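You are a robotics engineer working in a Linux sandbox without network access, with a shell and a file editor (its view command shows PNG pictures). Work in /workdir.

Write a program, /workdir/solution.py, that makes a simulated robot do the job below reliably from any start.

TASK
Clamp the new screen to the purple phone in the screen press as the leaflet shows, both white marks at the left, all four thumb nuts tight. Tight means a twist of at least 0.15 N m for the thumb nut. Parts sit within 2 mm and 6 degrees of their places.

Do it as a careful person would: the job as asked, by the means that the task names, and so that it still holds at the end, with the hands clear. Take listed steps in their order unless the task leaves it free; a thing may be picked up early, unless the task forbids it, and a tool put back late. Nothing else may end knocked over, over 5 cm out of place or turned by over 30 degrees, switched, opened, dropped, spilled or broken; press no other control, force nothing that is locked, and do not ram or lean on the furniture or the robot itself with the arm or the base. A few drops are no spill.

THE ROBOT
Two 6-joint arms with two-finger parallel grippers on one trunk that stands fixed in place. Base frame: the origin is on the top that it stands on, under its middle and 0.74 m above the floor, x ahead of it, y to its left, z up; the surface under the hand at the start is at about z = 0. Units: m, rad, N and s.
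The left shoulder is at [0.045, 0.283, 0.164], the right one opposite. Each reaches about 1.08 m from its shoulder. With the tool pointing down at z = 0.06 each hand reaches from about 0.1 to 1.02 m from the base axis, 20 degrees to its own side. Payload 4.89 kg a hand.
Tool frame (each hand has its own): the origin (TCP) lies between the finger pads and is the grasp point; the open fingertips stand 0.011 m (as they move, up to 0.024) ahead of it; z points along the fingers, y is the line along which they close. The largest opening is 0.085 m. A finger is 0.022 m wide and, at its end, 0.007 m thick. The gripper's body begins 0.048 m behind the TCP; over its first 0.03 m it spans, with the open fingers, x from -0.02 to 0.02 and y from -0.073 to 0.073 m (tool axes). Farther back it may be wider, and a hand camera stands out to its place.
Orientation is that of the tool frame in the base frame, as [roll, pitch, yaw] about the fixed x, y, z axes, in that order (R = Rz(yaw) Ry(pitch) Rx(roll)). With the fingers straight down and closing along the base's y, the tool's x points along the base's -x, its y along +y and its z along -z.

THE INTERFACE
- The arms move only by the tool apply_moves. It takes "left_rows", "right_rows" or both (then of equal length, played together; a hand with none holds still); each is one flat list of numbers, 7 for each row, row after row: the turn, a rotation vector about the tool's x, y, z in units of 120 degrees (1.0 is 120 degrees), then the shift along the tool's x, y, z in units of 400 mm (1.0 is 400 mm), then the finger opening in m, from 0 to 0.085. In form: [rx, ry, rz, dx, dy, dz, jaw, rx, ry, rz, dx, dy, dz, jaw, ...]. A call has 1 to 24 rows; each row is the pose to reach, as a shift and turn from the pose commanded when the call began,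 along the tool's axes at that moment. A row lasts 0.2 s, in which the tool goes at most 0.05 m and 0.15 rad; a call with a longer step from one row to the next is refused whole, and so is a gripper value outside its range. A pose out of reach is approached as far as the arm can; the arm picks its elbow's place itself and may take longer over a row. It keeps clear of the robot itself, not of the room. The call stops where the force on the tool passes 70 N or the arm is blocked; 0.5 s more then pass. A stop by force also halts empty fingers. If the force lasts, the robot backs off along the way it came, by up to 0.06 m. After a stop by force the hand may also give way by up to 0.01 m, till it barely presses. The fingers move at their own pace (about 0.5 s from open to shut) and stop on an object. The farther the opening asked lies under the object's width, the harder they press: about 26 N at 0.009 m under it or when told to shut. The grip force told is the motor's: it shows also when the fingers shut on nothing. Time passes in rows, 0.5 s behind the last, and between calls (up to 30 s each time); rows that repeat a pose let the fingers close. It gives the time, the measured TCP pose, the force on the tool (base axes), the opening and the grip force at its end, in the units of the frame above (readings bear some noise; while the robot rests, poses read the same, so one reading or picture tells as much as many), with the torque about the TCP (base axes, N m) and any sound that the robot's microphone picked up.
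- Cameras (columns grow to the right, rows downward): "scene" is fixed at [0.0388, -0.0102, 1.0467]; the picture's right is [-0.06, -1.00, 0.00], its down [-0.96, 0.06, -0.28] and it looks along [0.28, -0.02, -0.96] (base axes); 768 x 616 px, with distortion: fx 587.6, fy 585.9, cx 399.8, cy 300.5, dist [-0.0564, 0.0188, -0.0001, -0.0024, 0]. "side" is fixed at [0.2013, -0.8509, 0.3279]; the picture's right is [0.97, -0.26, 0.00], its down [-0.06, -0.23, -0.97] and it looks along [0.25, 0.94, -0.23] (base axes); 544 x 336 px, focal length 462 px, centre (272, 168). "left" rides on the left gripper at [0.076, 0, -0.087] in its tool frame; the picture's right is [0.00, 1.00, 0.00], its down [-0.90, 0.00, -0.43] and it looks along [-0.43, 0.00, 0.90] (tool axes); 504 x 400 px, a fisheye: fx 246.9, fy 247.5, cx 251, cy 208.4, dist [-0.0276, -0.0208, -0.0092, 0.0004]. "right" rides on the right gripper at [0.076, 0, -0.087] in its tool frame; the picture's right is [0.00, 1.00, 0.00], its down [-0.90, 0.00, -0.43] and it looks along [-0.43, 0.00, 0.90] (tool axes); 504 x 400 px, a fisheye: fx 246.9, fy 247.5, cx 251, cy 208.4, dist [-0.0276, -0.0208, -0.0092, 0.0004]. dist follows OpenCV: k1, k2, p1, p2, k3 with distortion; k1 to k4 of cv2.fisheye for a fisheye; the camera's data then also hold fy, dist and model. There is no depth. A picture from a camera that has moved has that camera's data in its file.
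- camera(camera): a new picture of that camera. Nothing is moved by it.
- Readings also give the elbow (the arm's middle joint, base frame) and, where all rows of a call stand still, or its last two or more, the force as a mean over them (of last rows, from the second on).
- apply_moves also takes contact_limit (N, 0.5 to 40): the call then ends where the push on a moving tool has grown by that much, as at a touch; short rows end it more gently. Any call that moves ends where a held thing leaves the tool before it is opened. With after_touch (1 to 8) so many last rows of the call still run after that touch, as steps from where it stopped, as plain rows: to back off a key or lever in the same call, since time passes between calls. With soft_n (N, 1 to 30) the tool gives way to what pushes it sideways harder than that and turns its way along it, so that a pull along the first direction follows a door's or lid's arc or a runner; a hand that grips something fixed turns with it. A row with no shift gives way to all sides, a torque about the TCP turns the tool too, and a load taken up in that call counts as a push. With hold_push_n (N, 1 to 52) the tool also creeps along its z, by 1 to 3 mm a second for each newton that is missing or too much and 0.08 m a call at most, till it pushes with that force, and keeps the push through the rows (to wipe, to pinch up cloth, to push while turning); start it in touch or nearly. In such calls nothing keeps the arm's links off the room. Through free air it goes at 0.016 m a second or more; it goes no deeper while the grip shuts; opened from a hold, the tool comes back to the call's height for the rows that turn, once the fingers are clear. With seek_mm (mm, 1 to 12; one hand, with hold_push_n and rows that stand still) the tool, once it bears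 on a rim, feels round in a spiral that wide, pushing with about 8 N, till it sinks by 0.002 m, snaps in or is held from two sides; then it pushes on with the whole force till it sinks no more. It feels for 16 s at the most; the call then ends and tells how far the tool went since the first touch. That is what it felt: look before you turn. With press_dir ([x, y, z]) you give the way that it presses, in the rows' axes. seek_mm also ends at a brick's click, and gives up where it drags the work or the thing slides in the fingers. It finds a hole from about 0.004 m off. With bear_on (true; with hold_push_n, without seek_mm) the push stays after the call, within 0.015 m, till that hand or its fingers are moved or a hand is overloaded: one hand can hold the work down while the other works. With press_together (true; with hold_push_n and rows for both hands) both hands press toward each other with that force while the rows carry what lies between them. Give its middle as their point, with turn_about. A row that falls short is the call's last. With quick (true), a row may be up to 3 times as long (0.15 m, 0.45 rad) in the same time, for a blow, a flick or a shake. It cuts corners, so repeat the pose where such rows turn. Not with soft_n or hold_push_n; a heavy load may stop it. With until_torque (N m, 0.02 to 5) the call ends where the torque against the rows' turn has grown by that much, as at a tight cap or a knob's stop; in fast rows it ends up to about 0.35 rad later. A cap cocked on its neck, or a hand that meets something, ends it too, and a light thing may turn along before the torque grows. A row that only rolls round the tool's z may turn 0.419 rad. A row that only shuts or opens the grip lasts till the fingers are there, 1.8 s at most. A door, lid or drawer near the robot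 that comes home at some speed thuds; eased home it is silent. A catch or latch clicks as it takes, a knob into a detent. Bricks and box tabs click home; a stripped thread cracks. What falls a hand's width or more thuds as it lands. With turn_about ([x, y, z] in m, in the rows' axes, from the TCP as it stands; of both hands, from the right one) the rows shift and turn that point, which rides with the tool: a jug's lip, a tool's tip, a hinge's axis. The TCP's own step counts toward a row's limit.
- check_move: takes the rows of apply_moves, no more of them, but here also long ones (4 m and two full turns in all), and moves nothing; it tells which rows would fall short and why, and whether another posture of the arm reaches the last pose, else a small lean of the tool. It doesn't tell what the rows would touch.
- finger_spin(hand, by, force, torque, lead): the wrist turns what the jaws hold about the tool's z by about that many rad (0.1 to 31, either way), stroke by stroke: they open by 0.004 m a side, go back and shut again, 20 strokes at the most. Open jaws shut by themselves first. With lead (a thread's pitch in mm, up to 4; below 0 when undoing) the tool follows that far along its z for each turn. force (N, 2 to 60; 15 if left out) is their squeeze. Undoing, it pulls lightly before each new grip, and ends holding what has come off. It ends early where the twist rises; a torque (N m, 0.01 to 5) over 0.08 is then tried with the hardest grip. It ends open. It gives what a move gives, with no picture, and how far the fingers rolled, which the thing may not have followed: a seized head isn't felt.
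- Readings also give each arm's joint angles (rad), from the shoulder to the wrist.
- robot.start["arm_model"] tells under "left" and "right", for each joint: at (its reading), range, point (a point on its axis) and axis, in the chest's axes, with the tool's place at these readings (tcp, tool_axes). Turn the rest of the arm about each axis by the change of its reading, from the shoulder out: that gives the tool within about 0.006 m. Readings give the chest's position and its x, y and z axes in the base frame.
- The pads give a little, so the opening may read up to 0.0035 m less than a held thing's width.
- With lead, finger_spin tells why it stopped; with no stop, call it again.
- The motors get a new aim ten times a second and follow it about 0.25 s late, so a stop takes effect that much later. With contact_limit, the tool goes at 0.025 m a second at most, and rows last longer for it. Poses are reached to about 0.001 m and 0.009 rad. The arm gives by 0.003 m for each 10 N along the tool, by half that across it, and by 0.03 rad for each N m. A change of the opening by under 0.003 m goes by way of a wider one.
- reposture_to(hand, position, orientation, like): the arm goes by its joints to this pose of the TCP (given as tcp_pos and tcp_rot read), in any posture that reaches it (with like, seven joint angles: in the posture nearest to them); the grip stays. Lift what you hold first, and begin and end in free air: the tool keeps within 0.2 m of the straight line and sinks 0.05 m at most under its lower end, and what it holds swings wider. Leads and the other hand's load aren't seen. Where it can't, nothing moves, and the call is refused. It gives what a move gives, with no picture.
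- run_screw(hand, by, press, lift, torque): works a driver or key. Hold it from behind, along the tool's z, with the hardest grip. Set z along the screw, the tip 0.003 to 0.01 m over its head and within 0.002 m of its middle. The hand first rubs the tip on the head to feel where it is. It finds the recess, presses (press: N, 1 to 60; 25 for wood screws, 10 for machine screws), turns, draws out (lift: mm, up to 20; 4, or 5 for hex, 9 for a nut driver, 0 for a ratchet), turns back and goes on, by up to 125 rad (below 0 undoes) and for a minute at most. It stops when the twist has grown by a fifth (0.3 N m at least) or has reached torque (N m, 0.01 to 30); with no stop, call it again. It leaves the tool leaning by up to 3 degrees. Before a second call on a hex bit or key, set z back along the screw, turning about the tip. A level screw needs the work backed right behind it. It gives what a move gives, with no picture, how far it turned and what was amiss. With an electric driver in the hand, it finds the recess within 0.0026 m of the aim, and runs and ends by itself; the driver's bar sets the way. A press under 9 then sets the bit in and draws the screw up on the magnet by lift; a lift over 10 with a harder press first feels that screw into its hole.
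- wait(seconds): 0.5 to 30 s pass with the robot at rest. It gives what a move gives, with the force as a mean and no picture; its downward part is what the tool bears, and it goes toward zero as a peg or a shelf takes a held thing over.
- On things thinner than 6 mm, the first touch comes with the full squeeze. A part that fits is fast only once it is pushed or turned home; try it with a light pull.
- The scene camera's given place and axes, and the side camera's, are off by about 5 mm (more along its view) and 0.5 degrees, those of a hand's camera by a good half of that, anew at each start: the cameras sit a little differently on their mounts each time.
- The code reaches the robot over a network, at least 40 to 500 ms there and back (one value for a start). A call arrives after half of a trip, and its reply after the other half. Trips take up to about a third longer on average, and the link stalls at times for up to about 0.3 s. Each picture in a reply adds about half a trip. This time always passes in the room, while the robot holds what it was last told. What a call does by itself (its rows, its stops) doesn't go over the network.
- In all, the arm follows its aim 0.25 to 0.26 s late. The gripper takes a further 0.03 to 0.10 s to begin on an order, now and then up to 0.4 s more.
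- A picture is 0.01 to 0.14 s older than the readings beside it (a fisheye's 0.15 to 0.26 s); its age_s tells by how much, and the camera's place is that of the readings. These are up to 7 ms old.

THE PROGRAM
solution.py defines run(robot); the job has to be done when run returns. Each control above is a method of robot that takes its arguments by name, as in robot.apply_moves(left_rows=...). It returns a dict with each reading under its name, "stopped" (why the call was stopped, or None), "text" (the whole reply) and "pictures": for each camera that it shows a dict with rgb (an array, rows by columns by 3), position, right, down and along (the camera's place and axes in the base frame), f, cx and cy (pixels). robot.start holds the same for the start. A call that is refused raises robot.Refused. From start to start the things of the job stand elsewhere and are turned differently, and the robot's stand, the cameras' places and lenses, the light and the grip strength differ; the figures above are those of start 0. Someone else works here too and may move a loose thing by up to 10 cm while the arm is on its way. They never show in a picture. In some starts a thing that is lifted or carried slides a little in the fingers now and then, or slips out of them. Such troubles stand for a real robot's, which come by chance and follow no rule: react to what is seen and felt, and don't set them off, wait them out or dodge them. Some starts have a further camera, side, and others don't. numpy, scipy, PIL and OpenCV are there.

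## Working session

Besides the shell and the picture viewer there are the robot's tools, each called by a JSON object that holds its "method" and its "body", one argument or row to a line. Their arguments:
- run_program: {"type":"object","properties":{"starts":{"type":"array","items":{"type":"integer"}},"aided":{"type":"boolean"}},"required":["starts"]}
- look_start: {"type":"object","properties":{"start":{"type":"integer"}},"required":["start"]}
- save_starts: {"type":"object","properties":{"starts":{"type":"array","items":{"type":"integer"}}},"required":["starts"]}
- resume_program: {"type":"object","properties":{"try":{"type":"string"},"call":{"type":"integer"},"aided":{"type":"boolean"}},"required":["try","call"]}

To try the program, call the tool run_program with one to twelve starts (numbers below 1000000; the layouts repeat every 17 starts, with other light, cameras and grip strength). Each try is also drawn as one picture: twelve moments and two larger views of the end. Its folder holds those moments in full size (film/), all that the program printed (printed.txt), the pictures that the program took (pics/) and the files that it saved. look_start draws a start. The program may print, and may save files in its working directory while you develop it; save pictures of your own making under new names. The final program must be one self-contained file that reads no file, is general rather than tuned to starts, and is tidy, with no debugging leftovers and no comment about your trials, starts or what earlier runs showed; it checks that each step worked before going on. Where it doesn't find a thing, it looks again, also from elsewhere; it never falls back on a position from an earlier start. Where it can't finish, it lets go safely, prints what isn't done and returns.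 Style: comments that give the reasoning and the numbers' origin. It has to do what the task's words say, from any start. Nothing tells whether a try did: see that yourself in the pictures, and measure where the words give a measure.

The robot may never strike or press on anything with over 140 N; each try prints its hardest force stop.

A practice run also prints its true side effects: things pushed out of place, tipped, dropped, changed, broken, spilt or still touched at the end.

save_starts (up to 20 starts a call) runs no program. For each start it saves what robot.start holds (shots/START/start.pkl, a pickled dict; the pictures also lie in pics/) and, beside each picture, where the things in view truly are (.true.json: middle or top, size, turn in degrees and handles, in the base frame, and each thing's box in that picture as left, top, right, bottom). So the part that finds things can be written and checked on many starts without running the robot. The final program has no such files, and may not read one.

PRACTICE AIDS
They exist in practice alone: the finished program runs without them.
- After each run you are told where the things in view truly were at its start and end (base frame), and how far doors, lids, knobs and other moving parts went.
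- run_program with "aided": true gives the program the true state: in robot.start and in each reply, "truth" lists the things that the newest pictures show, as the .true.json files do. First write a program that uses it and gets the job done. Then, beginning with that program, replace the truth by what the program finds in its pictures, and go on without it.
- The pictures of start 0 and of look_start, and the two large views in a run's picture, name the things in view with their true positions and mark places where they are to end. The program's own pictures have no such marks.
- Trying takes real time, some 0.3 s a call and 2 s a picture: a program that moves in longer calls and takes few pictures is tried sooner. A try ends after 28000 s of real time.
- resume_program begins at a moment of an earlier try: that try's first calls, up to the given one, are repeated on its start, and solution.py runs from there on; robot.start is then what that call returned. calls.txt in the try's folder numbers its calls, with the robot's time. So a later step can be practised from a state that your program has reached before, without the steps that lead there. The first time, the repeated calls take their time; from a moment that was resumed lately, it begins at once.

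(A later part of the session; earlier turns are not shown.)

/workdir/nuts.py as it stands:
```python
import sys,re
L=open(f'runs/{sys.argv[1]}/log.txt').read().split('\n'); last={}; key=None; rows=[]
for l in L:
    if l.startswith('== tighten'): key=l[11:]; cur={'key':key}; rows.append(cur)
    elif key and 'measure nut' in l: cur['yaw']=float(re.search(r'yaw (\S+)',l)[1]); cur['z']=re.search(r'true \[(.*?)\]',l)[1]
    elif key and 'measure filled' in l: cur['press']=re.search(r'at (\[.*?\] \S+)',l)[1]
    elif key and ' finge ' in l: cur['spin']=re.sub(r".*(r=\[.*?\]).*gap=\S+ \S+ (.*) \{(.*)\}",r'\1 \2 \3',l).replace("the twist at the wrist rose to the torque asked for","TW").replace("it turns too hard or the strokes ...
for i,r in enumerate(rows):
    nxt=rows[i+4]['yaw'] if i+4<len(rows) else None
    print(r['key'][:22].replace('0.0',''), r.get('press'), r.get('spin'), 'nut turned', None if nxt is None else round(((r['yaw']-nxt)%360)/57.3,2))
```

```bash
cd /workdir && cat src/40_job.py src/50_run.py
```

```text
# --------------------------------------------------------------------------------------
# The job
# --------------------------------------------------------------------------------------
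FACING = -np.pi / 2             # the press's yaw with its label towards the robot
ORDER = SLABS + ('bar',) + RINGS
PITCH = 1.0                     # mm, of the 6 mm studs
RUN_DOWN = 26.0                 # rad: 4.1 mm of the 5.4 mm from a thread's start to the buffer
TWISTS = (0.07, 0.14, 0.22)     # N m; the last is half as much again as asked, against noise
FAST_ANGLE = 0.8                # rad: the fingers give this much on a nut that doesn't turn
TRIES = 6
# Pushes (N) that count as a touch. Parts that fit the nest closely rub on it with 4 N.
TOUCH = {'phone': 9, 'screen': 4, 'pad': 9, 'plate': 9, 'bar': 6, 'buffer': 6, 'nut': 4}
# Heights over the seat that count as home where that is more than 2 mm. The fingertips meet
# the phone before the screen does; a nut drops 3.5 mm over the stud's end before its thread bites.
HOME = {'screen': 0.005, 'nut': 0.0078}


class Job:
    def __init__(self, robot):
        self.robot = robot
        self.arms = [Arm(robot, 'left'), Arm(robot, 'right')]
        self.cameras = Cameras(robot, self.arms)
        self.bench = self.planner = self.chooser = self.lookout = None
        self.last_seen = {}                         # where to begin a search for each kind
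        self.tight = False

    def survey(self):
        """Find the bench, the press and what parts show. Where the start's pictures don't do,
        the hands draw up and back, which frees the fixed camera's view and widens their own."""
        views = {name: self.cameras.view(name, self.robot.start['pictures'][name]) for name in self.cameras.names}
        self.bench = self.cameras.find_bench(views)
        for _ in range(2):
            if self.bench is None:
                for arm in self.arms:
                    arm.slide(arm.tool.moved(0.05 * UP + 0.15 * (arm.link.base - arm.tool.p) * [1, 1, 0]))
                views = {name: self.cameras.look(name) for name in self.cameras.names}
                self.bench = self.cameras.find_bench(views)
        if self.bench is None:
            raise Trouble("the mats can't be found")
        self.planner = Planner(self.bench, self.arms)
        self.chooser = Chooser(self.bench, self.planner)
        self.lookout = Lookout(self.cameras, self.chooser)
        self.lookout.find_press(views.values())
        for view in views.values():
            self.bench.notice(view)

    def persist(self, step, *arguments):
        """Do a step; after trouble, get clear and try again."""
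        for attempt in range(TRIES):
            try:
                if attempt:
                    self.recover()
                return step(*arguments)
            except (Trouble, self.robot.Refused) as trouble:
                print(f'Trouble: {trouble}')
        raise Trouble(f'{TRIES} tries failed')

    def rise(self, arm, direction=UP):
        if arm.tool.p[2] < TRAVEL - 0.005:
            way = way_up(arm.tool, direction)
            arm.slide(arm.tool.moved(0.012 * direction), 0.004)     # slowly past the walls and studs
            arm.slide(way[-1])

    def let_go(self, arm):
        """Open the fingers and draw them up. Gives the part where it was left."""
        part = Part(arm.load.kind, arm.tool @ arm.load.pose, 1.0)
        arm.load = None
        arm.set_jaws(opening_for(part.kind))
        self.rise(arm)
        return part

    def recover(self):
        """Leave both hands empty at travelling height."""
        for arm in self.arms:
            if arm.load and arm.holding:
                self.rise(arm)
                self.set_down(arm)
            elif arm.load:                          # the call ended where the part fell
                self.last_seen[arm.load.kind], arm.load = arm.tool.p, None
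                self.rise(arm)
                self.bench.notice(self.cameras.look(arm.side), arm.tool.p, 0.19)
            elif arm.tool.p[2] < TRAVEL - 0.005:
                arm.set_jaws(min(OPEN, max(arm.opening, arm.gap + 0.01)))
                self.rise(arm, -arm.tool.R[:, 2])

    # ---- the press ----
    def face_press(self):
        """Tell which way round the press stands, and turn it if its label doesn't face the
        robot: the leaflet's left and the robot's left are then the same."""
        arm = self.chooser.viewpoints(self.bench.press.p + 0.02 * UP, 0.10, self.arms)[0][1]
        self.lookout.calibrate(arm)
        centre = self.bench.press.p
        for _ in range(4):
            angle = wrap(FACING - self.bench.press.yaw)
            if abs(angle) < np.pi / 4:
                return
            self.turn_press(centre, angle if abs(angle) < 1.8 else angle / 2)
        raise Trouble("the press doesn't turn")

    def turn_press(self, centre, angle):
        """Hold one end of the nest and turn the press flat on the bench (lifted, it would sag in
        the fingers), round a point near `centre` where its corners pass the things beside it."""
        def swing(pivot, grip):
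            press = self.bench.press
            return [Pose.flat(*pivot, press.yaw + angle * share) @ grip for share in np.linspace(0, 1, 19)]

        rim = np.c_[rectangle(*SIZE['press'][:2], 0.002, 0.012)[:, :2], np.zeros(40)]
        beside = self.bench.mats + [part.box for part in self.bench.loose]

        def squeeze(pivot):
            swept = np.vstack([pose.out(rim) for pose in swing(pivot, Pose([0, 0, 0.001]))])
            return 0.1 * np.linalg.norm(pivot - centre) - min(0.012, *(box.distance(swept).min() for box in beside))

        pivot = min(centre + corners(*[np.linspace(-0.024, 0.024, 7)] * 2, [0]), key=squeeze)
        # The nest's end is 0.077 m across; at this height the tips stay 2 mm over the base.
        grips = [Pose([x, 0, 0.0325], tool_axes(heading)) for x in (-0.0635, 0.0635) for heading in (0, np.pi)]

        def awkward(option):
            arm, grip = option
            poses = [self.bench.press @ grip] + swing(pivot, grip)
            rolls = np.array([arm.link.config(pose)[5] for pose in poses])
            unwinds = np.abs(np.diff(rolls)).max() > 1
            return np.inf if unwinds else self.planner.cost(arm, poses + way_up(poses[0], UP), OPEN)

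        arm, grip = min(itertools.product(self.arms, grips), key=awkward)
        if np.isinf(awkward((arm, grip))):
            raise Trouble('no arm can turn the press')
        self.lookout.calibrate(arm)
        arm.opening = OPEN
        self.planner.travel(arm, way_up(self.bench.press @ grip, UP)[-1], swing(pivot, grip)[::6])
        self.lookout.track_press(self.cameras.look(arm.side))
        self.go_down(arm, self.bench.press @ grip, 0.02)
        arm.set_jaws(0.0)
        if abs(arm.gap - 2 * NEST_OUTER[1]) > 0.004:
            raise Trouble('the fingers missed the nest')
        poses = swing(pivot, grip)
        stopped = arm.slide(poses[0], 0.005) or arm.play(poses[1:])
        self.bench.press = Pose.flat(*(arm.tool @ grip.inverse()).p[:2], 0, (arm.tool @ grip.inverse()).yaw)
        arm.set_jaws(OPEN)
        self.rise(arm)
        self.lookout.track_press(self.cameras.look(arm.side))
        if stopped:
            raise Trouble(f'turning the press was stopped ({stopped})')

    # ---- taking a part ----
    def go_down(self, arm, grip, height):
        """Bring the open fingers along their axis to a grip, aiming anew at that height over it."""
        before = grip.moved(grip.R[:, 2] * height / grip.R[2, 2])
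        arm.slide(before.moved(-0.02 * grip.R[:, 2]))
        touched = arm.slide(before, contact_limit=6)
        if not touched:
            arm.settle(before, 0.0015)
            touched = arm.slide(grip, 0.004, contact_limit=6)
        if (arm.tool.p - grip.p)[2] > 0.004:
            self.chooser.failed.append((arm, grip))
            raise Trouble('the fingers met something on their way down' if touched else 'the arm fell short')
        if not touched:
            arm.settle(grip, 0.0008)

    def reach_for(self, kind, seats):
        """Bring a hand over a part of this kind. Gives (arm, part, hold, direct) once the part
        has been measured from about where the best grip begins."""
        part = self.lookout.candidate(kind, self.last_seen.get(kind, self.bench.press.p))
        seen_by = None
        for _ in range(5):
            self.last_seen[kind] = part.pose.p
            _, arm, hold, direct = self.chooser.picking(part, seats, self.arms)
            if arm is None:
                self.bench.loose.remove(part)
                raise Trouble(f'no arm can reach the {kind}')
            way = way_out(part.pose @ hold)
            close = arm is seen_by and np.linalg.norm(way[-1].p - arm.tool.p) < 0.03
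            self.lookout.calibrate(arm)
            arm.opening = opening_for(kind)
            self.planner.travel(arm, way[-1], way)
            if close:
                return arm, part, hold, direct
            part, seen_by = self.lookout.locate(arm, part), arm
        raise Trouble(f'the {kind} keeps changing its place')

    def pick(self, arm, part, hold):
        grip, (_, width, height) = part.pose @ hold, SIZE[part.kind]
        self.go_down(arm, grip, height + 0.004)
        arm.set_jaws(0.0)
        if not -0.004 < arm.gap - width < 0.0025:
            self.chooser.failed.append((arm, grip))
            raise Trouble(f'the fingers shut to {arm.gap:.4f} m, which is not the width of the {part.kind}')
        # The pads centre and square the part; along and into them it stays where it lay.
        axes = hold.R.T @ turn(UP * hold.yaw * (part.kind in RINGS))
        arm.load = Part(part.kind, Pose(arm.tool.into(part.pose.p) * [1, 0, 1], axes))
        self.bench.loose = [other for other in self.bench.loose if other.pose.apart(part.pose) > 0.01]
        self.lookout.note_load(arm)
        self.rise(arm, -grip.R[:, 2])

    # ---- putting it down ----
    def carry(self, arm, seat):
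        way = way_up(seat @ arm.load.pose.inverse(), UP)
        self.planner.travel(arm, way[-1], way + all_round(way[0]) * (arm.load.kind == 'nut'))

    def hover(self, arm, seat, height, within=0.001):
        """Hold the load still with its underside at this height over a seat."""
        goal = seat.moved(UP * (height - seat.p[2])) @ arm.load.pose.inverse()
        if arm.slide(goal, 0.01, contact_limit=6):
            raise Trouble(f'the {arm.load.kind} met something on its way down')
        arm.settle(goal, within)

    def lower(self, arm, seat):
        """Go down till the load touches or is 1.5 mm under its seat, giving way to what pushes
        it sideways. Gives the height over the seat at which it ends."""
        goal = seat @ arm.load.pose.inverse()
        arm.slide(arm.towards(goal.moved(-0.0015 * UP)), 0.001, soft_n=1.5, contact_limit=TOUCH[arm.load.kind])
        return (arm.tool.p - goal.p)[2]

    def feel(self, arm, seat):
        """Let the load, which rests on a rim or a stud's end, feel round for its way in."""
        arm.play([arm.tool] * 3, hold_push_n=10, seek_mm=4, press_dir=(-arm.tool.R[2]).tolist())
        return ((arm.tool @ arm.load.pose).p - seat.p)[2]

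    def set_down(self, arm):
        """Lay the load on a bare spot, to be taken anew from there."""
        seats = [self.bench.press @ seat for seat in self.bench.seats(arm.load.kind)]
        spot = self.chooser.resting_place(arm, seats)
        if spot is None:
            raise Trouble(f'no place to set the {arm.load.kind} down')
        self.carry(arm, spot)
        self.hover(arm, spot, 0.012, 0.003)
        self.lower(arm, spot)
        self.bench.loose.append(self.let_go(arm))

    def insert(self, arm, seat):
        """Put the load into the nest or over the studs; `seat` is in the press's frame."""
        kind = arm.load.kind
        entry, home = NEST_TOP if kind in SLABS else STUD_TOP, HOME.get(kind, 0.002)
        for _ in range(3):
            for height in sorted({STUD_TOP, entry}, reverse=True):
                self.hover(arm, self.bench.press @ seat, height + 0.008, 0.003)
                self.lookout.check_load(arm)
            goal = self.bench.press @ seat
            self.hover(arm, goal, entry + 0.003, 0.0007)
            if self.lower(arm, goal) < home or kind != 'screen' and self.feel(arm, goal) < home:
                return
        raise Trouble(f"the {kind} doesn't go into its place")

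    def fit(self, kind):
        """Fetch the next part of this kind and put it in its place."""
        for _ in range(3):
            seats = [self.bench.press @ seat for seat in self.bench.seats(kind)]
            arm, part, hold, direct = self.reach_for(kind, seats)
            self.pick(arm, part, hold)
            goal = self.chooser.placing(arm, arm.load, seats)[1] if direct else None
            if goal is not None:
                break
            self.set_down(arm)
        else:
            raise Trouble(f"the {kind} can't be brought to the press")
        seat = self.bench.press.inverse() @ goal
        self.carry(arm, goal)
        self.insert(arm, seat)
        if kind == 'screen':                        # nothing guides it, and its recess leaves 0.7 mm
            self.hover(arm, self.bench.press @ seat, (arm.tool @ arm.load.pose).p[2] + 0.0008, 0.0004)
        if kind == 'nut':
            self.run_down(arm)
        else:
            self.let_go(arm)
        self.bench.fitted.append(Part(kind, seat))
        self.lookout.verify(arm, self.bench.fitted[-1])

    # ---- the nuts ----
    def spin(self, arm, angle, torque):
        """Turn the nut between the fingers clockwise by this angle, or till it takes this twist.
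        Gives how far the fingers went, and whether the twist was reached."""
        arm.load, arm.opening, total = None, opening_for('nut'), 0.0
        for _ in range(3):                          # a call lasts for about three turns
            reply = arm.read(self.robot.finger_spin(hand=arm.side, by=angle - total, torque=torque, lead=PITCH))
            total, why = total + reply['fingers rolled'], reply['stopped']
            if why or total > angle - 1:
                break
        if why and 'twist' not in why and 'too hard' not in why:
            raise Trouble(f'turning a nut was stopped ({why})')
        return total, bool(why)

    def run_down(self, arm):
        """Spin a nut down to just over its buffer. Tightened alone, it would lever the bar's
        other end up so far that no nut could be started there."""
        _, resisted = self.spin(arm, RUN_DOWN, TWISTS[0])
        self.rise(arm)

    def tighten(self, seat, torque):
        """Twist a nut to the torque. Gives the angle that this took."""
        while self.bench.missing('nut'):
            self.fit('nut')
        options = [(arm, hold) for arm in self.arms if arm.calibrated for hold in holds('nut', 0.0)]
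        arm, hold = min(options, key=lambda option: self.planner.cost(
            option[0], way_out(self.bench.press @ seat @ option[1]), opening_for('nut')))
        arm.opening = opening_for('nut')
        way = way_out(self.bench.press @ seat @ hold)
        self.planner.travel(arm, way[-1], way + all_round(way[0]))
        self.lookout.verify(arm, min((part for part in self.bench.fitted if part.kind == 'nut'),
                                     key=lambda part: part.pose.apart(seat)))
        self.go_down(arm, self.bench.press @ seat.moved(0.0005 * UP) @ hold, 0.016)
        angle, resisted = self.spin(arm, 18, torque)
        self.rise(arm)
        if not resisted:
            raise Trouble('a nut turns without getting tight')
        return angle

    def tighten_all(self):
        """Crosswise and by stages, so that the screen is pressed evenly. Tightening one nut
        eases others, so the rounds go on till none of them turns any more."""
        seats = [Pose.flat(*STUDS[k], SEAT['nut']) for k in (0, 3, 1, 2)]
        for torque in TWISTS + TWISTS[-1:] * 3:
            angles = [self.persist(self.tighten, seat, torque) for seat in seats]
            if torque == TWISTS[-1] and max(angles) < FAST_ANGLE:
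                self.tight = True
                return
        raise Trouble('the nuts keep turning')

    def withdraw(self):
        """End with both hands empty and well over the bench. A part that can't be taken to a
        bare spot is set down straight below."""
        try:
            if self.lookout:
                self.recover()
        except (Trouble, self.robot.Refused) as trouble:
            print(f'Trouble: {trouble}')
        for arm in self.arms:
            held, arm.load = arm.load, None
            if held:
                arm.slide(Pose(arm.tool.p * [1, 1, 0], arm.tool.R), 0.005, contact_limit=4)
                arm.set_jaws(opening_for(held.kind))
            self.rise(arm)
            if arm.tool.p[2] < 0.2:
                arm.slide(arm.tool.moved(0.06 * UP), contact_limit=10)

    def undone(self):
        left = [f'fit the {kind} ({self.bench.missing(kind) if self.bench else COUNT[kind]} to go)'
                for kind in ORDER if not self.bench or self.bench.missing(kind)]
        return left + ['tighten the nuts'] * (not self.tight)

    def work(self):
        self.survey()
        self.persist(self.face_press)
        for kind in ORDER:
            while self.bench.missing(kind):
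                self.persist(self.fit, kind)
        self.tighten_all()


def run(robot):
    job = Job(robot)
    try:
        job.work()
    except (Trouble, robot.Refused) as trouble:
        print(f'Giving up: {trouble}. Not done: {", ".join(job.undone())}.')
    finally:
        job.withdraw()
```

```bash
cd /workdir && cat build.sh devlog.py devrun.py e3.py; cat cl.sh sm.sh
```

```text
#!/bin/bash
# build.sh final | dev | fast [extra.py]
cd /workdir
if [ "$1" = final ]; then cat src/*.py > solution.py
else (cat src/*.py devlog.py; [ "$1" = fast ] && echo "FAST = True" || echo "FAST = False"; cat devrun.py $2) > solution.py; fi
python3 -m pyflakes solution.py 2>/dev/null | head; python3 -c "import ast;ast.parse(open('solution.py').read())"; wc -l solution.py


# ---- development only ----
import pickle, time
np.set_printoptions(precision=4, suppress=True, linewidth=220)
LOG = open('log.txt', 'w')
def log(*a):
    LOG.write(" ".join(map(str, a)) + "\n"); LOG.flush()
class Spy:
    """Logs every call; keeps the pictures with their readings."""
    def __init__(s, robot):
        s._r = robot; s.start = robot.start; s.Refused = robot.Refused; s.last = robot.start; s.n = 0; s.pics = []; s.truth = robot.start.get('truth')
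    def __getattr__(s, name):
        f = getattr(s._r, name)
        def call(**k):
            s.n += 1
            try:
                o = f(**k)
            except s.Refused as e:
                log(f'#{s.n} {name} REFUSED {e}'); raise
            opts = {a: b for a, b in k.items() if not a.endswith('_rows')}
            if name == 'camera':
                s.pics.append((s.n, k['camera'], {a: b for a, b in s.last.items() if a not in ('pictures', 'truth')}, o['pictures'][k['camera']], o.get('truth')))
                s.truth = o.get('truth')
                log(f'#{s.n} camera {k["camera"]} pic {len(s.pics) - 1}')
                return o
            if 'left_tcp_pos' not in o:
                log(f'#{s.n} {name} {o["text"][:200]}'); return o
            s.last = o
            h = k.get('hand') or ('left' if 'left_rows' in k else 'right' if 'right_rows' in k else s.__dict__.get('h', 'left')); s.h = h
            rows = k.get(h + '_rows', [])
            extra = {a: b for a, b in o.items() if not a.startswith(('left_', 'right_', 'chest')) and a not in ('t', 'text', 'pictures', 'truth', 'stopped')}
            log(f'#{s.n} t={o["t"]:.1f} {name[:5]} {h[0]} n={len(rows) // 7} {opts or ""} p={np.round(np.array(o[h + "_tcp_pos"]) * 1000, 1).tolist()} r={o[h + "_tcp_rot"]} F={o[h + "_wrist_force"]} T={o[h + "_wrist_torque"]} gap={o[h + "_finger_gap"]} {o[h + "_finger_force"]} {o["stopped"] or ""} {extra or ""}')
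            if name in ('finger_spin',): log('   TEXT', ' | '.join(l for l in o['text'].split('\n') if not l.startswith(('left_', 'right_', 'chest', 't:'))))
            return o
        return call
    def save(s):
        pickle.dump(s.pics, open('pics.pkl', 'wb'))


import builtins, traceback
NAMES = {'screen press': 'press', 'screenless phone': 'phone', 'new screen': 'screen', 'silicone pad': 'pad', 'pressure plate': 'plate', 'clamp bar': 'bar', 'rubber buffer': 'buffer', 'thumb nut': 'nut'}
SPY = None
def print(*a):
    log('PRINT', *a); builtins.print(*a)
def fmt(p): return f'{np.round(p.p * 1000, 1).tolist()} {np.degrees(p.yaw):.1f} tilt {np.degrees(np.arccos(min(1, p.R[2, 2]))):.1f}'
def true(kind, p):
    c = [t for t in (SPY.truth or []) if NAMES.get(t['name']) == kind]
    if not c: return ''
    t = min(c, key=lambda t: np.hypot(*(t['centre'][:2] - p.p[:2])))
    return f"| true {np.round((np.r_[t['centre'][:2], t['foot_top_z'][0]] - p.p) * 1000, 1).tolist()} yaw {t['yaw']} tilt {t['tilt']}"
_measure = measure
def measure(view, kind, guess, spread=LYING, hidden=None, reaches=(8, 5, 3, 2, 2)):
    r = _measure(view, kind, guess, spread, hidden, reaches); d = guess.inverse() @ r[0]
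    log(f'  measure {kind} {spread[0]} d={np.round(d.p * 1000, 1).tolist()} {np.round(turn_of(d.R) * 1000).tolist()} share {r[1]:.2f} at {fmt(r[0])}', true('screen' if kind == 'screen mark' else kind.split()[-1], r[0]))
    return r
_label = label_contrast
def label_contrast(view, press):
    r = _label(view, press); log(f'  label {r:.3f}'); return r
def traced(cls, name, show=lambda s, a, r: '', before=False):
    f = getattr(cls, name)
    def g(s, *a, **k):
        if before: log(f'== {name}', show(s, a, None))
        t = time.process_time(); r = f(s, *a, **k)
        if not before: log(f'  {name} ({time.process_time() - t:.1f}s)', show(s, a, r))
        return r
    setattr(cls, name, g)
traced(Job, 'fit', lambda s, a, r: a[0], True); traced(Job, 'recover', before=True); traced(Job, 'set_down', before=True); traced(Job, 'turn_press', lambda s, a, r: a[1], True); traced(Job, 'tighten', lambda s, a, r: f'{a[0].p[:2]} {a[1]}', True)
traced(Job, 'lower', lambda s, a, r: f'{r * 1000:.1f} miss {np.round(a[1].into((a[0].tool @ a[0].load.pose).p) * 1000, 1).tolist()}')
traced(Job, 'feel', lambda s, a, r: f'{r * 1000:.1f} miss {np.round(a[1].into((a[0].tool @ a[0].load.pose).p) * 1000, 1).tolist()}')
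traced(Job, 'spin', lambda s, a, r: f'{a[1:]} -> {r[0]:.2f} {r[1]}')
traced(Lookout, 'verify', lambda s, a, r: f'{a[1].kind} {r and np.round((r[0].p - a[1].pose.p) * 1000, 1).tolist()} share {r and r[1]:.2f}')
traced(Bench, 'notice', lambda s, a, r: ' '.join(f'{p.kind}{np.round(p.pose.p[:2] * 1000).astype(int).tolist()}{p.score:.2f}' for p in s.loose if len(a) < 2 or a[1] is None or np.hypot(*(p.pose.p - a[1])[:2]) < 0.15))
traced(Chooser, 'picking', lambda s, a, r: f'{a[0].kind} {r[0]:.2f} {r[1] and r[1].side} lean {r[2] and np.arccos(min(1, -r[2].R[2, 2])):.2f} direct {r[3]}' if r[1] else 'none')
_cal = calibrate
def calibrate(arm, views, press, kind):
    r = _cal(arm, views, press, kind); d = CAMERA_MOUNT.inverse() @ arm.mount
    log(f'  CALIB {arm.side} {len(views)} share {r[1]:.2f} {fmt(r[0])} mount {np.round(d.p * 1000, 1)} {np.round(turn_of(d.R) * 1000, 1)}', true('press', r[0])); MOUNTS[arm.side] = (arm.mount.p, arm.mount.R); return r
MOUNTS = {}
if FAST:
    Job.run_down = lambda s, arm: s.let_go(arm)
    Job.tighten_all = lambda s: None
_run = run
def run(robot):
    global SPY
    SPY = Spy(robot); t0 = time.time()
    try:
        _run(SPY)
    except Exception:
        log(traceback.format_exc()); raise
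    finally:
        log('END real', time.time() - t0, 'cpu', time.process_time())
        try:
            robot.wait(seconds=0.5); T = robot.camera(camera='scene').get('truth') or []
            log('FINAL', [(NAMES[t['name']], t['centre'], t['yaw'], t['tilt']) for t in T if t['name'] in NAMES])
        except Exception as e: log('FINAL?', e)
        SPY.save(); pickle.dump(MOUNTS, open('mounts.pkl', 'wb'))
def _run(robot):
    job = Job(robot); job.survey(); job.persist(job.face_press)
    seed = int(abs(robot.start['left_tcp_pos'][0]) * 1e4 + abs(robot.start['right_tcp_pos'][1]) * 1e4); rng = np.random.default_rng(seed)
    k = [0, 1, 2, 3, 1, 3][seed % 6]
    for kind in SLABS[:k]: job.persist(job.fit, kind)
    def drop(kind, last):
        if not any(p.kind == kind for p in job.bench.loose): log('NONE', kind); return
        seats = [job.bench.press @ seat for seat in job.bench.seats(kind)]
        arm, part, hold, direct = job.reach_for(kind, seats)
        job.pick(arm, part, hold)
        goal = job.chooser.placing(arm, arm.load, seats)[1] if direct else None
        if goal is None: goal = seats[0]
        pose = way_up(goal @ arm.load.pose.inverse(), UP)[-1]
        route = job.planner.route(arm, arm.link.config(pose), False)
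        if route is None: raise Trouble('no route')
        job.planner.stand_aside(job.planner.other(arm), *job.planner.swept(arm, route))
        route = job.planner.route(arm, arm.link.config(pose), True)
        if route is None: raise Trouble('no route')
        job.planner.follow(arm, route[:-1])
        poses = [arm.link.pose(c) for c in job.planner.line(arm, arm.config, route[-1])[1:]][:20]
        far = np.array([p.apart(pose) for p in poses])
        ok = np.flatnonzero(far < 0.13) if last else np.flatnonzero(far > (0.15 if kind in SLABS else 0.0))
        j = int(rng.choice(ok)) if len(ok) else 0
        poses = (poses + poses[-1:] * 2)[:j + 3]; rows = []
        for i, p in enumerate(poses):
            step = arm.tool.inverse() @ p
            rows += [*turn_of(step.R) / np.radians(120), *step.p / 0.4, min(OPEN, opening_for(kind) + 0.01) if i >= j else 0.0]
        arm.read(robot.apply_moves(**{arm.side + '_rows': [float(v) for v in rows]})); arm.load = None; arm.opening = OPEN
        spot = arm.tool.p.copy(); first = len(robot.pics)
        views = list(job.lookout.circle(arm, spot))
        T = sorted([t for t in robot.truth or [] if NAMES.get(t['name']) == kind and all(np.hypot(*(t['centre'][:2] - p.pose.p[:2])) > 0.008 for p in job.bench.loose if p.kind == kind)], key=lambda t: np.hypot(*(t['centre'][:2] - spot[:2])))
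        log('DROP', kind, first, len(views), np.round(spot[:2], 3).tolist(), 'press', fmt(job.bench.press), 'fitted', k, T[:1] and (T[0]['centre'], T[0]['yaw'], T[0]['tilt'], T[0]['foot_top_z']))
        if T and kind not in SLABS and T[0]['tilt'] < 3 and T[0]['foot_top_z'][0] < 0.004 and np.hypot(*(T[0]['centre'][:2] - job.bench.press.p[:2])) > 0.11:
            job.bench.loose.append(Part(kind, Pose.flat(*T[0]['centre'][:2], 0, np.radians(T[0]['yaw'] + 90)), 0.6, 0.001))
    for n, kind in enumerate([SLABS[k]] + ['nut', 'buffer', 'nut', 'bar'] * 3 + ['nut'] * 2 + list(SLABS[k + 1:])):
        try:
            log('== drop', kind); drop(kind, n == 0)
        except (Trouble, robot.Refused) as t:
            print('Trouble:', t)
            try: job.recover()
            except (Trouble, robot.Refused) as t: print('Trouble in recover', t)
    job.withdraw()
#!/bin/bash
sed -e "s/{'contact_limit': \([0-9]*\)}/cl\1/; s/{'seconds': 0.5}//; s/apply //; s/{\"[a-z]* joints allow[^}]*}//; s/stopped in row \([0-9]*\).*as was asked;.*/STOP\1/; s/n=0 //; s/, / /g; s/  */ /g" runs/$1/log.txt
#!/bin/bash
# one-line-per-part summary of a run
./cl.sh $1 | grep "^== fit\|^== set\|^== turn\|lower (\|feel (\|PRINT\|verify (\|spin (\|^END\|Error\|REFUSED" | sed -e 's/ ([0-9.]*s)//; s/ miss \[\([^ ]*\) \([^ ]*\) [^]]*\]/(\1,\2)/; s/ share / s/; s/== fit /\n/; s/verify [a-z]* /v/; s/spin (\([0-9.]*\) \([0-9.]*\)) -> /@\2:/; s/ True/T/; s/ False/F/; s/PRINT Trouble:/!!/; s/lower /L/; s/feel /F/; s/END real \([0-9]*\).*/\nEND \1/' | tr -d '\r' | awk 'BEGIN{ORS=""} /^$/{print "\n"; next} {print $0}'; echo
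```

```bash
cd /workdir && grep -n "def measure" -A14 tmp/src_018/20_vision.py; grep -h "leaves\|left the\|slipped\|no longer" runs/018_*/log.txt | cut -c1-330 | head -20; cat t6.py drops.py
```

```text
425:def measure(view, kind, guess, spread=LYING, hidden=None, reaches=(8, 5, 3, 2, 2)):
426-    """A part's pose near a guess, the share of its edges that agree, and its uncertainty."""
427-    if kind in RINGS:                               # too small to tell its tilt; its turn means nothing
428-        spread = tuple(spread[:3]) + (1e-5,) * 3
429-    start = view.pose.inverse() @ guess
430-    x, share, doubt = fit_edges(kind, [view], lambda _, x: start.nudged(x), spread, [hidden], reaches)
431-    return guess.nudged(x), share, doubt
432-
433-
434-def calibrate(arm, views, press, kind):
435-    """Correct the mount of an arm's camera, which is off by some 3 mm and 0.3 degrees, so that
436-    views from different sides agree on the press. Gives the press's pose and the edges' share."""
437-    def place(view, x):
438-        return (view.tool @ arm.mount.nudged(x[6:])).inverse() @ press.nudged(x[:6])
439-
#85 t=154.1 apply l n=8  p=[333.7, 9.4, 113.9] r=[-3.136, 0.016, 1.621] F=[0.0, 0.0, 1.4] T=[0.0, 0.01, 0.01] gap=0.0 23.1 stopped in row 8 (left hand): the held thing left the tool; the commanded pose is now the measured one {"left joints allow a turn about the tool's z of": [2.094, -3.84], 'stopped in row 8 (left hand)': 'the 
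PRINT Trouble: the pad slipped out of the fingers
#24 t=77.7 apply l n=7  p=[319.8, 73.0, 115.7] r=[3.141, -0.012, 1.327] F=[0.5, -0.4, 0.4] T=[-0.01, 0.0, 0.02] gap=0.0002 15.8 stopped in row 7 (left hand): the held thing left the tool; the commanded pose is now the measured one {"left joints allow a turn about the tool's z of": [1.745, -4.189], 'stopped in row 7 (left hand)':
PRINT Trouble: the phone slipped out of the fingers
#92 t=185.5 apply r n=8  p=[352.1, -56.1, 114.7] r=[3.141, -0.009, -1.571] F=[-0.3, 0.1, 0.5] T=[0.0, 0.04, 0.0] gap=0.0001 29.3 stopped in row 6 (right hand): the held thing left the tool; the commanded pose is now the measured one {"right joints allow a turn about the tool's z of": [4.014, -2.094], 'stopped in row 6 (right han
PRINT Trouble: the pad slipped out of the fingers
#174 t=360.2 apply l n=9  p=[349.6, 286.5, 113.6] r=[3.14, 0.012, 1.736] F=[-0.3, -0.4, 1.1] T=[0.04, 0.0, 0.0] gap=0.0 15.8 stopped in row 7 (left hand): the held thing left the tool; the commanded pose is now the measured one {"left joints allow a turn about the tool's z of": [1.571, -4.363], 'stopped in row 7 (left hand)': 't
PRINT Trouble: the plate slipped out of the fingers
#361 t=726.0 apply l n=13  p=[371.8, 531.0, 114.8] r=[3.137, -0.004, 2.81] F=[-0.7, 0.5, 0.5] T=[0.0, 0.02, 0.01] gap=0.0 18.1 stopped in row 8 (left hand): the held thing left the tool; the commanded pose is now the measured one {"left joints allow a turn about the tool's z of": [1.92, -4.014], 'stopped in row 8 (left hand)': '
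PRINT Trouble: the buffer slipped out of the fingers
exec(open('drops.py').read())
D=drops(); sel=sys.argv[1].split(',')
for i,d in enumerate(D):
    kind=d['kind']
    if kind not in sel and str(i) not in sel: continue
    if np.hypot(*(d['c']-d['spot'])[:2])>0.16 or i in (63,68,72,73): continue
    V=views_of(d); t=time.time(); F=search(kind,V,d['spot'],0.16)
    e=[np.linalg.norm(middle(kind,p).p-d['c']) for f,p in F]; k=int(np.argmin(e)); p0=F[k][1]
    g=d['c'][2]-(SIZE[kind][2]/2 if d['tilt'] in (0,180) else SIZE[kind][1]/2); g=min((0,0.003,0.012,0.014),key=lambda h:abs(h-g))
    for FOOT in (0.0003,None)[:1+(kind=='plate')]:
        p,sh,st=pin_down(kind,V,p0,g)
        tl=np.degrees(np.arccos(np.clip(p.R[2,2],-1,1))); sym=lambda a: a if kind=='nut' else min(a,180-a)
        S=[f[1] for f in pin_down.fits]; S=S[:3]+[max(S[3:])] if kind=='nut' else S[:2]+[max(S[2:])] if kind in('buffer','bar') else S
        print(i,kind[:3],'T',sym(d['tilt']),'%.0f'%sym(tl),'S'*int(st),'BAD'*int(abs(sym(tl)-sym(d['tilt']))>12),'r',k,'%.2f'%F[k][0],np.round((middle(kind,p).p-d['c'])*1000,1),np.round(np.array(S)*100).astype(int),'%.2f'%marked_way(kind,V,p)[1] if kind in MARKED else '',flush=True)
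import re,ast
exec(open('/workdir/rp.py').read())
def drops(prefix='019'):
    out=[]
    for d in sorted(glob.glob(f'/workdir/runs/{prefix}*')):
        for l in open(d+'/log.txt'):
            m=re.match(r'DROP (\w+) (\d+) (\d+) (\[.*?\]) press (\[.*?\]) (\S+) tilt \S+ fitted (\d) (.*)',l)
            if m and m[8]!='[]':
                c,yaw,tilt,ft=ast.literal_eval(m[8])
                out.append(dict(run=d.split('/')[-1],kind=m[1],first=int(m[2]),n=int(m[3]),spot=np.r_[ast.literal_eval(m[4]),0],press=Pose.flat(*np.array(ast.literal_eval(m[5]))/1000,np.radians(float(m[6]))),k=int(m[7]),c=np.array(c),yaw=yaw,tilt=tilt))
    return out
_R={}
def views_of(d):
    if d['run'] not in _R: _R.clear(); _R[d['run']]=Run(d['run'])
    return [_R[d['run']].view(d['first']+i) for i in range(d['n'])]
def crop(v,c,h=30,sc=4,gamma=0.6):
    im=np.uint8(np.clip(255*(v.rgb[:,:,::-1]/255)**gamma,0,255)); p=np.int32(v.project(c)); im=cv2.copyMakeBorder(im,600,600,600,600,0); p=np.clip(p,-500,1000)+600
    return cv2.resize(im[p[1]-h:p[1]+h,p[0]-h:p[0]+h],None,fx=sc,fy=sc,interpolation=cv2.INTER_CUBIC)
```

```bash
cd /workdir && for k in phone screen pad plate bar buffer nut; do echo -n "$k: "; grep -h -A1 "^  notice" runs/018_*/log.txt runs/019_*/log.txt | grep "measure $k 0.01" | sed 's/.*share \([0-9.]*\).*/\1/' | sort | tr '\n' ' '; echo; done; cat rp.py
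```

```text
phone: 0.95 0.96 0.96 0.99 0.99 1.00 1.00 1.00 1.00 1.00 1.00 1.00 1.00 
screen: 0.71 0.74 0.75 0.78 0.95 0.97 0.97 0.98 0.98 0.99 0.99 
pad: 0.50 1.00 1.00 1.00 1.00 1.00 1.00 1.00 1.00 1.00 1.00 1.00 
plate: 0.48 0.51 0.79 0.80 0.94 0.98 0.98 1.00 1.00 1.00 1.00 1.00 
bar: 0.40 0.45 0.73 0.78 0.80 0.87 0.90 0.95 0.97 0.98 0.98 1.00 1.00 1.00 1.00 1.00 1.00 1.00 1.00 1.00 1.00 1.00 1.00 1.00 1.00 1.00 1.00 1.00 1.00 
buffer: 0.62 0.71 0.73 0.75 0.90 0.92 0.92 0.94 0.94 0.94 0.96 0.96 0.96 0.98 0.98 0.98 0.98 1.00 1.00 1.00 1.00 1.00 1.00 1.00 1.00 1.00 1.00 1.00 1.00 1.00 1.00 1.00 1.00 1.00 1.00 
nut: 0.00 0.22 0.42 0.45 0.45 0.55 0.62 0.70 0.75 0.77 0.77 0.77 0.77 0.80 0.83 0.83 0.84 0.84 0.85 0.86 0.88 0.89 0.92 0.92 0.92 0.94 0.95 0.95 0.95 0.95 0.95 0.95 0.97 0.97 0.97 0.97 0.97 0.97 0.97 0.97 0.98 0.98 0.98 0.98 1.00 1.00 1.00 1.00 1.00 1.00 1.00 1.00 1.00 1.00 1.00 1.00 1.00 1.00 1.00 1.00 1.00 1.00 1.00 1.00 1.00 1.00 1.00 1.00 1.00 1.00 1.00 
# replay helpers: views of a run's pictures with its calibrated mounts
import pickle, sys, time, json, glob
exec(''.join(open(f).read() for f in sorted(glob.glob('/workdir/src/*.py'))))
np.set_printoptions(precision=2,suppress=True,linewidth=200)
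NAMES={'screen press':'press','screenless phone':'phone','new screen':'screen','silicone pad':'pad','pressure plate':'plate','clamp bar':'bar','rubber buffer':'buffer','thumb nut':'nut'}
class R: pass
class Run:
    def __init__(s,name):
        d=glob.glob(f'/workdir/runs/{name}*')[0]; s.P=pickle.load(open(d+'/pics.pkl','rb')); s.M=pickle.load(open(d+'/mounts.pkl','rb'))
    def view(s,i):
        n,name,o,c,t=s.P[i]; r=R(); r.start=dict(o,pictures={}); s.arms=[Arm(r,h) for h in ('left','right')]
        for a in s.arms:
            if a.side in s.M: a.mount=Pose(*s.M[a.side])
        return Cameras(r,s.arms).view(name,c)
    def true(s,i,kind,near=None):
        c=[t for t in s.P[i][4] if NAMES.get(t['name'])==kind]
        if near is not None: c.sort(key=lambda t:np.hypot(*(t['centre'][:2]-np.array(near[:2]))))
        t=c[0]; return Pose.flat(*t['centre'][:2],0 if kind=='press' else t['centre'][2]-SIZE[kind][2]/2,np.radians(t['yaw']+90*(kind=='bar')))
def draw(v,kind,pose,sc=4,half=None):
    im=v.rgb[:,:,::-1].copy(); im=255*(im/255)**0.7; im[v.hidden>0]=im[v.hidden>0]*0.8+[40,0,0]; im=cv2.resize(np.uint8(np.clip(im,0,255)),None,fx=sc,fy=sc,interpolation=cv2.INTER_CUBIC)
    local=v.pose.inverse()@pose; rows=edges_of(kind,local.inverse().p); sp,ac,off,sh=edge_offsets(v,local,rows,None,2)
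    for s,o,h in zip(sp,off,sh):
        if h: cv2.circle(im,tuple(np.int32((s+0.5)*sc)),1,(0,255,0) if abs(o)<1 else (0,0,255),-1)
    if half:
        c=np.int32((sp.min(0)+sp.max(0))/2*sc); im=cv2.copyMakeBorder(im,half[1],half[1],half[0],half[0],0); im=im[c[1]:c[1]+2*half[1],c[0]:c[0]+2*half[0]]
    return im
def sheet(ims,cols):
    while len(ims)%cols: ims.append(ims[0]*0)
    cv2.imwrite('/workdir/tmp/a.png',np.vstack([np.hstack(ims[k:k+cols]) for k in range(0,len(ims),cols)]))
```

```bash
cd /workdir && grep "verify.*screen" runs/01[6-9]_*/log.txt | cut -c1-140; grep -B1 "verify.*screen" runs/01[89]_*/log.txt | grep "measure" | cut -c1-220; ./sm.sh 018_start2; python3 nuts.py 018_start2 | tail -30
```

```text
runs/018_start1/log.txt:  verify (0.2s) screen [2.8, 0.1, 0.0] share 1.00
runs/018_start2/log.txt:  verify (0.1s) screen [0.9, -0.1, -0.0] share 1.00
runs/018_start3/log.txt:  verify (0.1s) screen [-1.8, -0.0, -0.0] share 0.45
runs/018_start4/log.txt:  verify (0.1s) screen [-0.9, 0.1, -0.0] share 1.00
runs/018_start7/log.txt:  verify (0.2s) screen [-0.2, -0.5, -0.0] share 1.00
runs/019_start10/log.txt:  verify (0.1s) screen [-0.5, -0.5, -0.0] share 1.00
runs/019_start11/log.txt:  verify (0.1s) screen [1.0, -0.1, 0.0] share 1.00
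runs/019_start5/log.txt:  verify (0.1s) screen [1.0, -0.7, -0.0] share 1.00
runs/019_start9/log.txt:  verify (0.1s) screen [0.8, -0.2, 0.0] share 1.00
runs/018_start1/log.txt-  measure screen mark 0.002 d=[2.8, 0.1, 0.0] [0.0, 0.0, -0.0] share 1.00 at [333.3, 5.5, 21.0] -86.8 tilt 0.0 | true [-0.3, 0.5, -0.0] yaw -87.0 tilt 1
runs/018_start2/log.txt-  measure screen mark 0.002 d=[0.9, -0.1, -0.0] [0.0, -0.0, 0.0] share 1.00 at [363.9, -36.3, 21.0] -71.6 tilt 0.0 | true [1.1, 0.3, 0.0] yaw -71.0 tilt 0
runs/018_start3/log.txt-  measure screen mark 0.002 d=[-1.8, -0.0, -0.0] [0.0, -0.0, -0.0] share 0.45 at [364.9, 83.6, 21.0] -90.1 tilt 0.0 | true [0.1, -3.6, 0.0] yaw 90.0 tilt 1
runs/018_start4/log.txt-  measure screen mark 0.002 d=[-0.9, 0.1, -0.0] [0.0, -0.0, -0.0] share 1.00 at [419.3, 354.9, 21.0] -91.3 tilt 0.0 | true [-0.3, 0.1, 0.0] yaw -91.0 tilt 0
runs/018_start7/log.txt-  measure screen mark 0.002 d=[-0.2, -0.5, -0.0] [0.0, -0.0, 0.0] share 1.00 at [311.9, 381.5, 21.0] -73.0 tilt 0.0 | true [0.1, 0.5, 0.0] yaw -73.0 tilt 0
runs/019_start10/log.txt-  measure screen mark 0.002 d=[-0.5, -0.5, -0.0] [0.0, -0.0, 0.0] share 1.00 at [309.4, 0.4, 21.0] -90.0 tilt 0.0 | true [0.6, 0.6, 0.0] yaw -90.0 tilt 0
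runs/019_start11/log.txt-  measure screen mark 0.002 d=[1.0, -0.1, 0.0] [-0.0, 0.0, 0.0] share 1.00 at [359.3, -50.4, 21.0] -90.0 tilt 0.0 | true [0.7, -0.6, -0.0] yaw -90.0 tilt 0
runs/019_start5/log.txt-  measure screen mark 0.002 d=[1.0, -0.7, -0.0] [0.0, 0.0, 0.0] share 1.00 at [320.2, -46.3, 21.0] -100.2 tilt 0.0 | true [0.8, 0.3, 0.0] yaw -100.0 tilt 0
runs/019_start9/log.txt-  measure screen mark 0.002 d=[0.8, -0.2, 0.0] [0.0, 0.0, 0.0] share 1.00 at [319.4, 86.9, 21.0] -78.8 tilt 0.0 | true [0.6, 0.1, -0.0] yaw -79.0 tilt 0

phone L13.6(-0.6,-0.3) F-1.6(-1.9,-1.5) v[0.0 0.0 0.4] s1.00
screen L2.4(-0.1,-0.5) v[0.9 -0.1 -0.0] s1.00
pad L-0.3(-0.5,-0.1) v[0.7 -0.5 0.3] s1.00
plate L-0.2(0.2,0.1) v[-0.6 0.1 -0.5] s0.85
bar L-0.4(0.2,0.2) v[-0.1 -0.8 -0.2] s0.95
bar L-0.3(-0.2,-0.4) v[0.3 -1.0 -0.2] s0.97
buffer L-1.3(0.7,0.8) v[0.0 -0.9 0.1] s0.75
buffer L-1.6(0.2,0.2) v[-1.0 -0.9 -0.0] s0.67
buffer L-0.5(0.0,0.0) v[-0.8 0.1 0.0] s0.69
buffer L13.4(-0.7,0.2) F-5.5(-2.6,1.1) v[-0.1 0.6 0.0] s0.73
nut L5.3(0.4,0.3) @0.07:26.01F v[0.4 1.2 0.3] s0.98
nut L4.7(-0.4,0.3) @0.07:26.00F v[0.4 1.3 0.3] s0.97
nut L5.2(0.9,0.1) @0.07:26.00F v[1.2 -0.5 0.2] s0.73
nut L7.4(0.0,0.2) @0.07:26.00F v[0.9 1.5 0.2] s0.81 v[0.9 1.5 0.2] s0.83 @0.07:15.64T v[-0.2 1.0 0.3] s0.97 @0.07:11.55T v[0.4 1.2 0.3] s0.95 @0.07:10.18T v[0.5 1.3 0.2] s0.80 @0.07:13.56T v[-0.2 -0.0 0.1] s0.81 @0.14:0.04T v[0.5 0.1 0.2] s0.91 @0.14:2.11T v[-0.1 0.6 0.1] s0.83 @0.14:2.34T v[0.4 -0.5 0.1] s0.80 @0.14:0.65T v[0.4 0.0 0.1] s0.83 @0.22:0.63T v[0.5 0.0 0.1] s0.78 @0.22:0.58T v[-0.2 0.2 0.2] s0.89 @0.22:3.73T v[0.1 0.1 0.1] s0.89 @0.22:0.82T v[-0.8 0.1 0.1] s0.91 @0.22:0.04T v[-0.4 0.1 0.1] s0.81 @0.22:0.19T v[-0.1 0.4 -0.0] s0.83 @0.22:0.37T v[0.0 -0.1 0.1] s0.94 @0.22:0.04T
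END 3303
[-36 -46] 7 [362.6, -37.0, 0.0] -72.5 r=[-3.14, -0.007, -2.38] TW 15.638, s8 nut turned 3.37
[36 46] 7 [361.8, -37.1, 0.0] -71.5 r=[3.134, -0.004, 2.768] TW 11.554, s6 nut turned 5.24
[-36  46] 7 [362.0, -37.9, 0.0] -71.5 r=[3.135, 0.012, -2.915] TW 10.175, s6 nut turned 3.82
[ 36 -46] 7 [361.5, -36.9, 0.0] -71.5 r=[3.138, -0.005, -2.866] TW 0.663, s2 nut turned 0.96
[-36 -46] 0.14 [360.8, -37.7, 0.0] -71.4 r=[-3.14, -0.007, -2.908] TW 0.035, s2 nut turned 0.02
[36 46] 0.14 [360.0, -37.7, 0.0] -71.6 r=[3.134, 0.0, -2.185] TW 2.112, s4 nut turned 2.16
[-36  46] 0.14 [360.3, -38.3, 0.0] -71.5 r=[-3.138, 0.0, 2.365] TW 2.339, s3 nut turned 2.97
[ 36 -46] 0.14 [360.8, -37.9, 0.0] -71.8 r=[3.14, -0.004, 2.461] TW 0.646, s2 nut turned 0.89
[-36 -46] 0.22 [360.3, -38.2, 0.0] -72.1 r=[-3.138, 0.002, 1.771] TW 0.628, s2 nut turned 0.56
[36 46] 0.22 [359.5, -38.1, 0.0] -71.6 r=[-3.138, 0.003, -2.639] TW 0.576, s3 nut turned 0.98
[-36  46] 0.22 [359.8, -38.7, 0.0] -71.7 r=[3.136, -0.002, -0.41] TW 3.735, s5 nut turned 0.63
[ 36 -46] 0.22 [359.9, -38.4, 0.0] -71.8 r=[-3.137, 0.002, -0.324] TW 0.82, s2 nut turned 0.7
[-36 -46] 0.22 [359.9, -39.6, 0.0] -71.8 r=[3.141, 0.0, -0.387] TW 0.035, s2 nut turned None
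[36 46] 0.22 [359.4, -39.0, 0.0] -72.0 r=[3.14, -0.002, -0.771] TW 0.192, s2 nut turned None
[-36  46] 0.22 [359.0, -39.2, 0.0] -71.8 r=[-3.138, 0.0, -0.904] TW 0.367, s2 nut turned None
[ 36 -46] 0.22 [359.5, -38.9, 0.0] -71.7 r=[3.141, 0.003, -1.002] TW 0.035, s2 nut turned None
```

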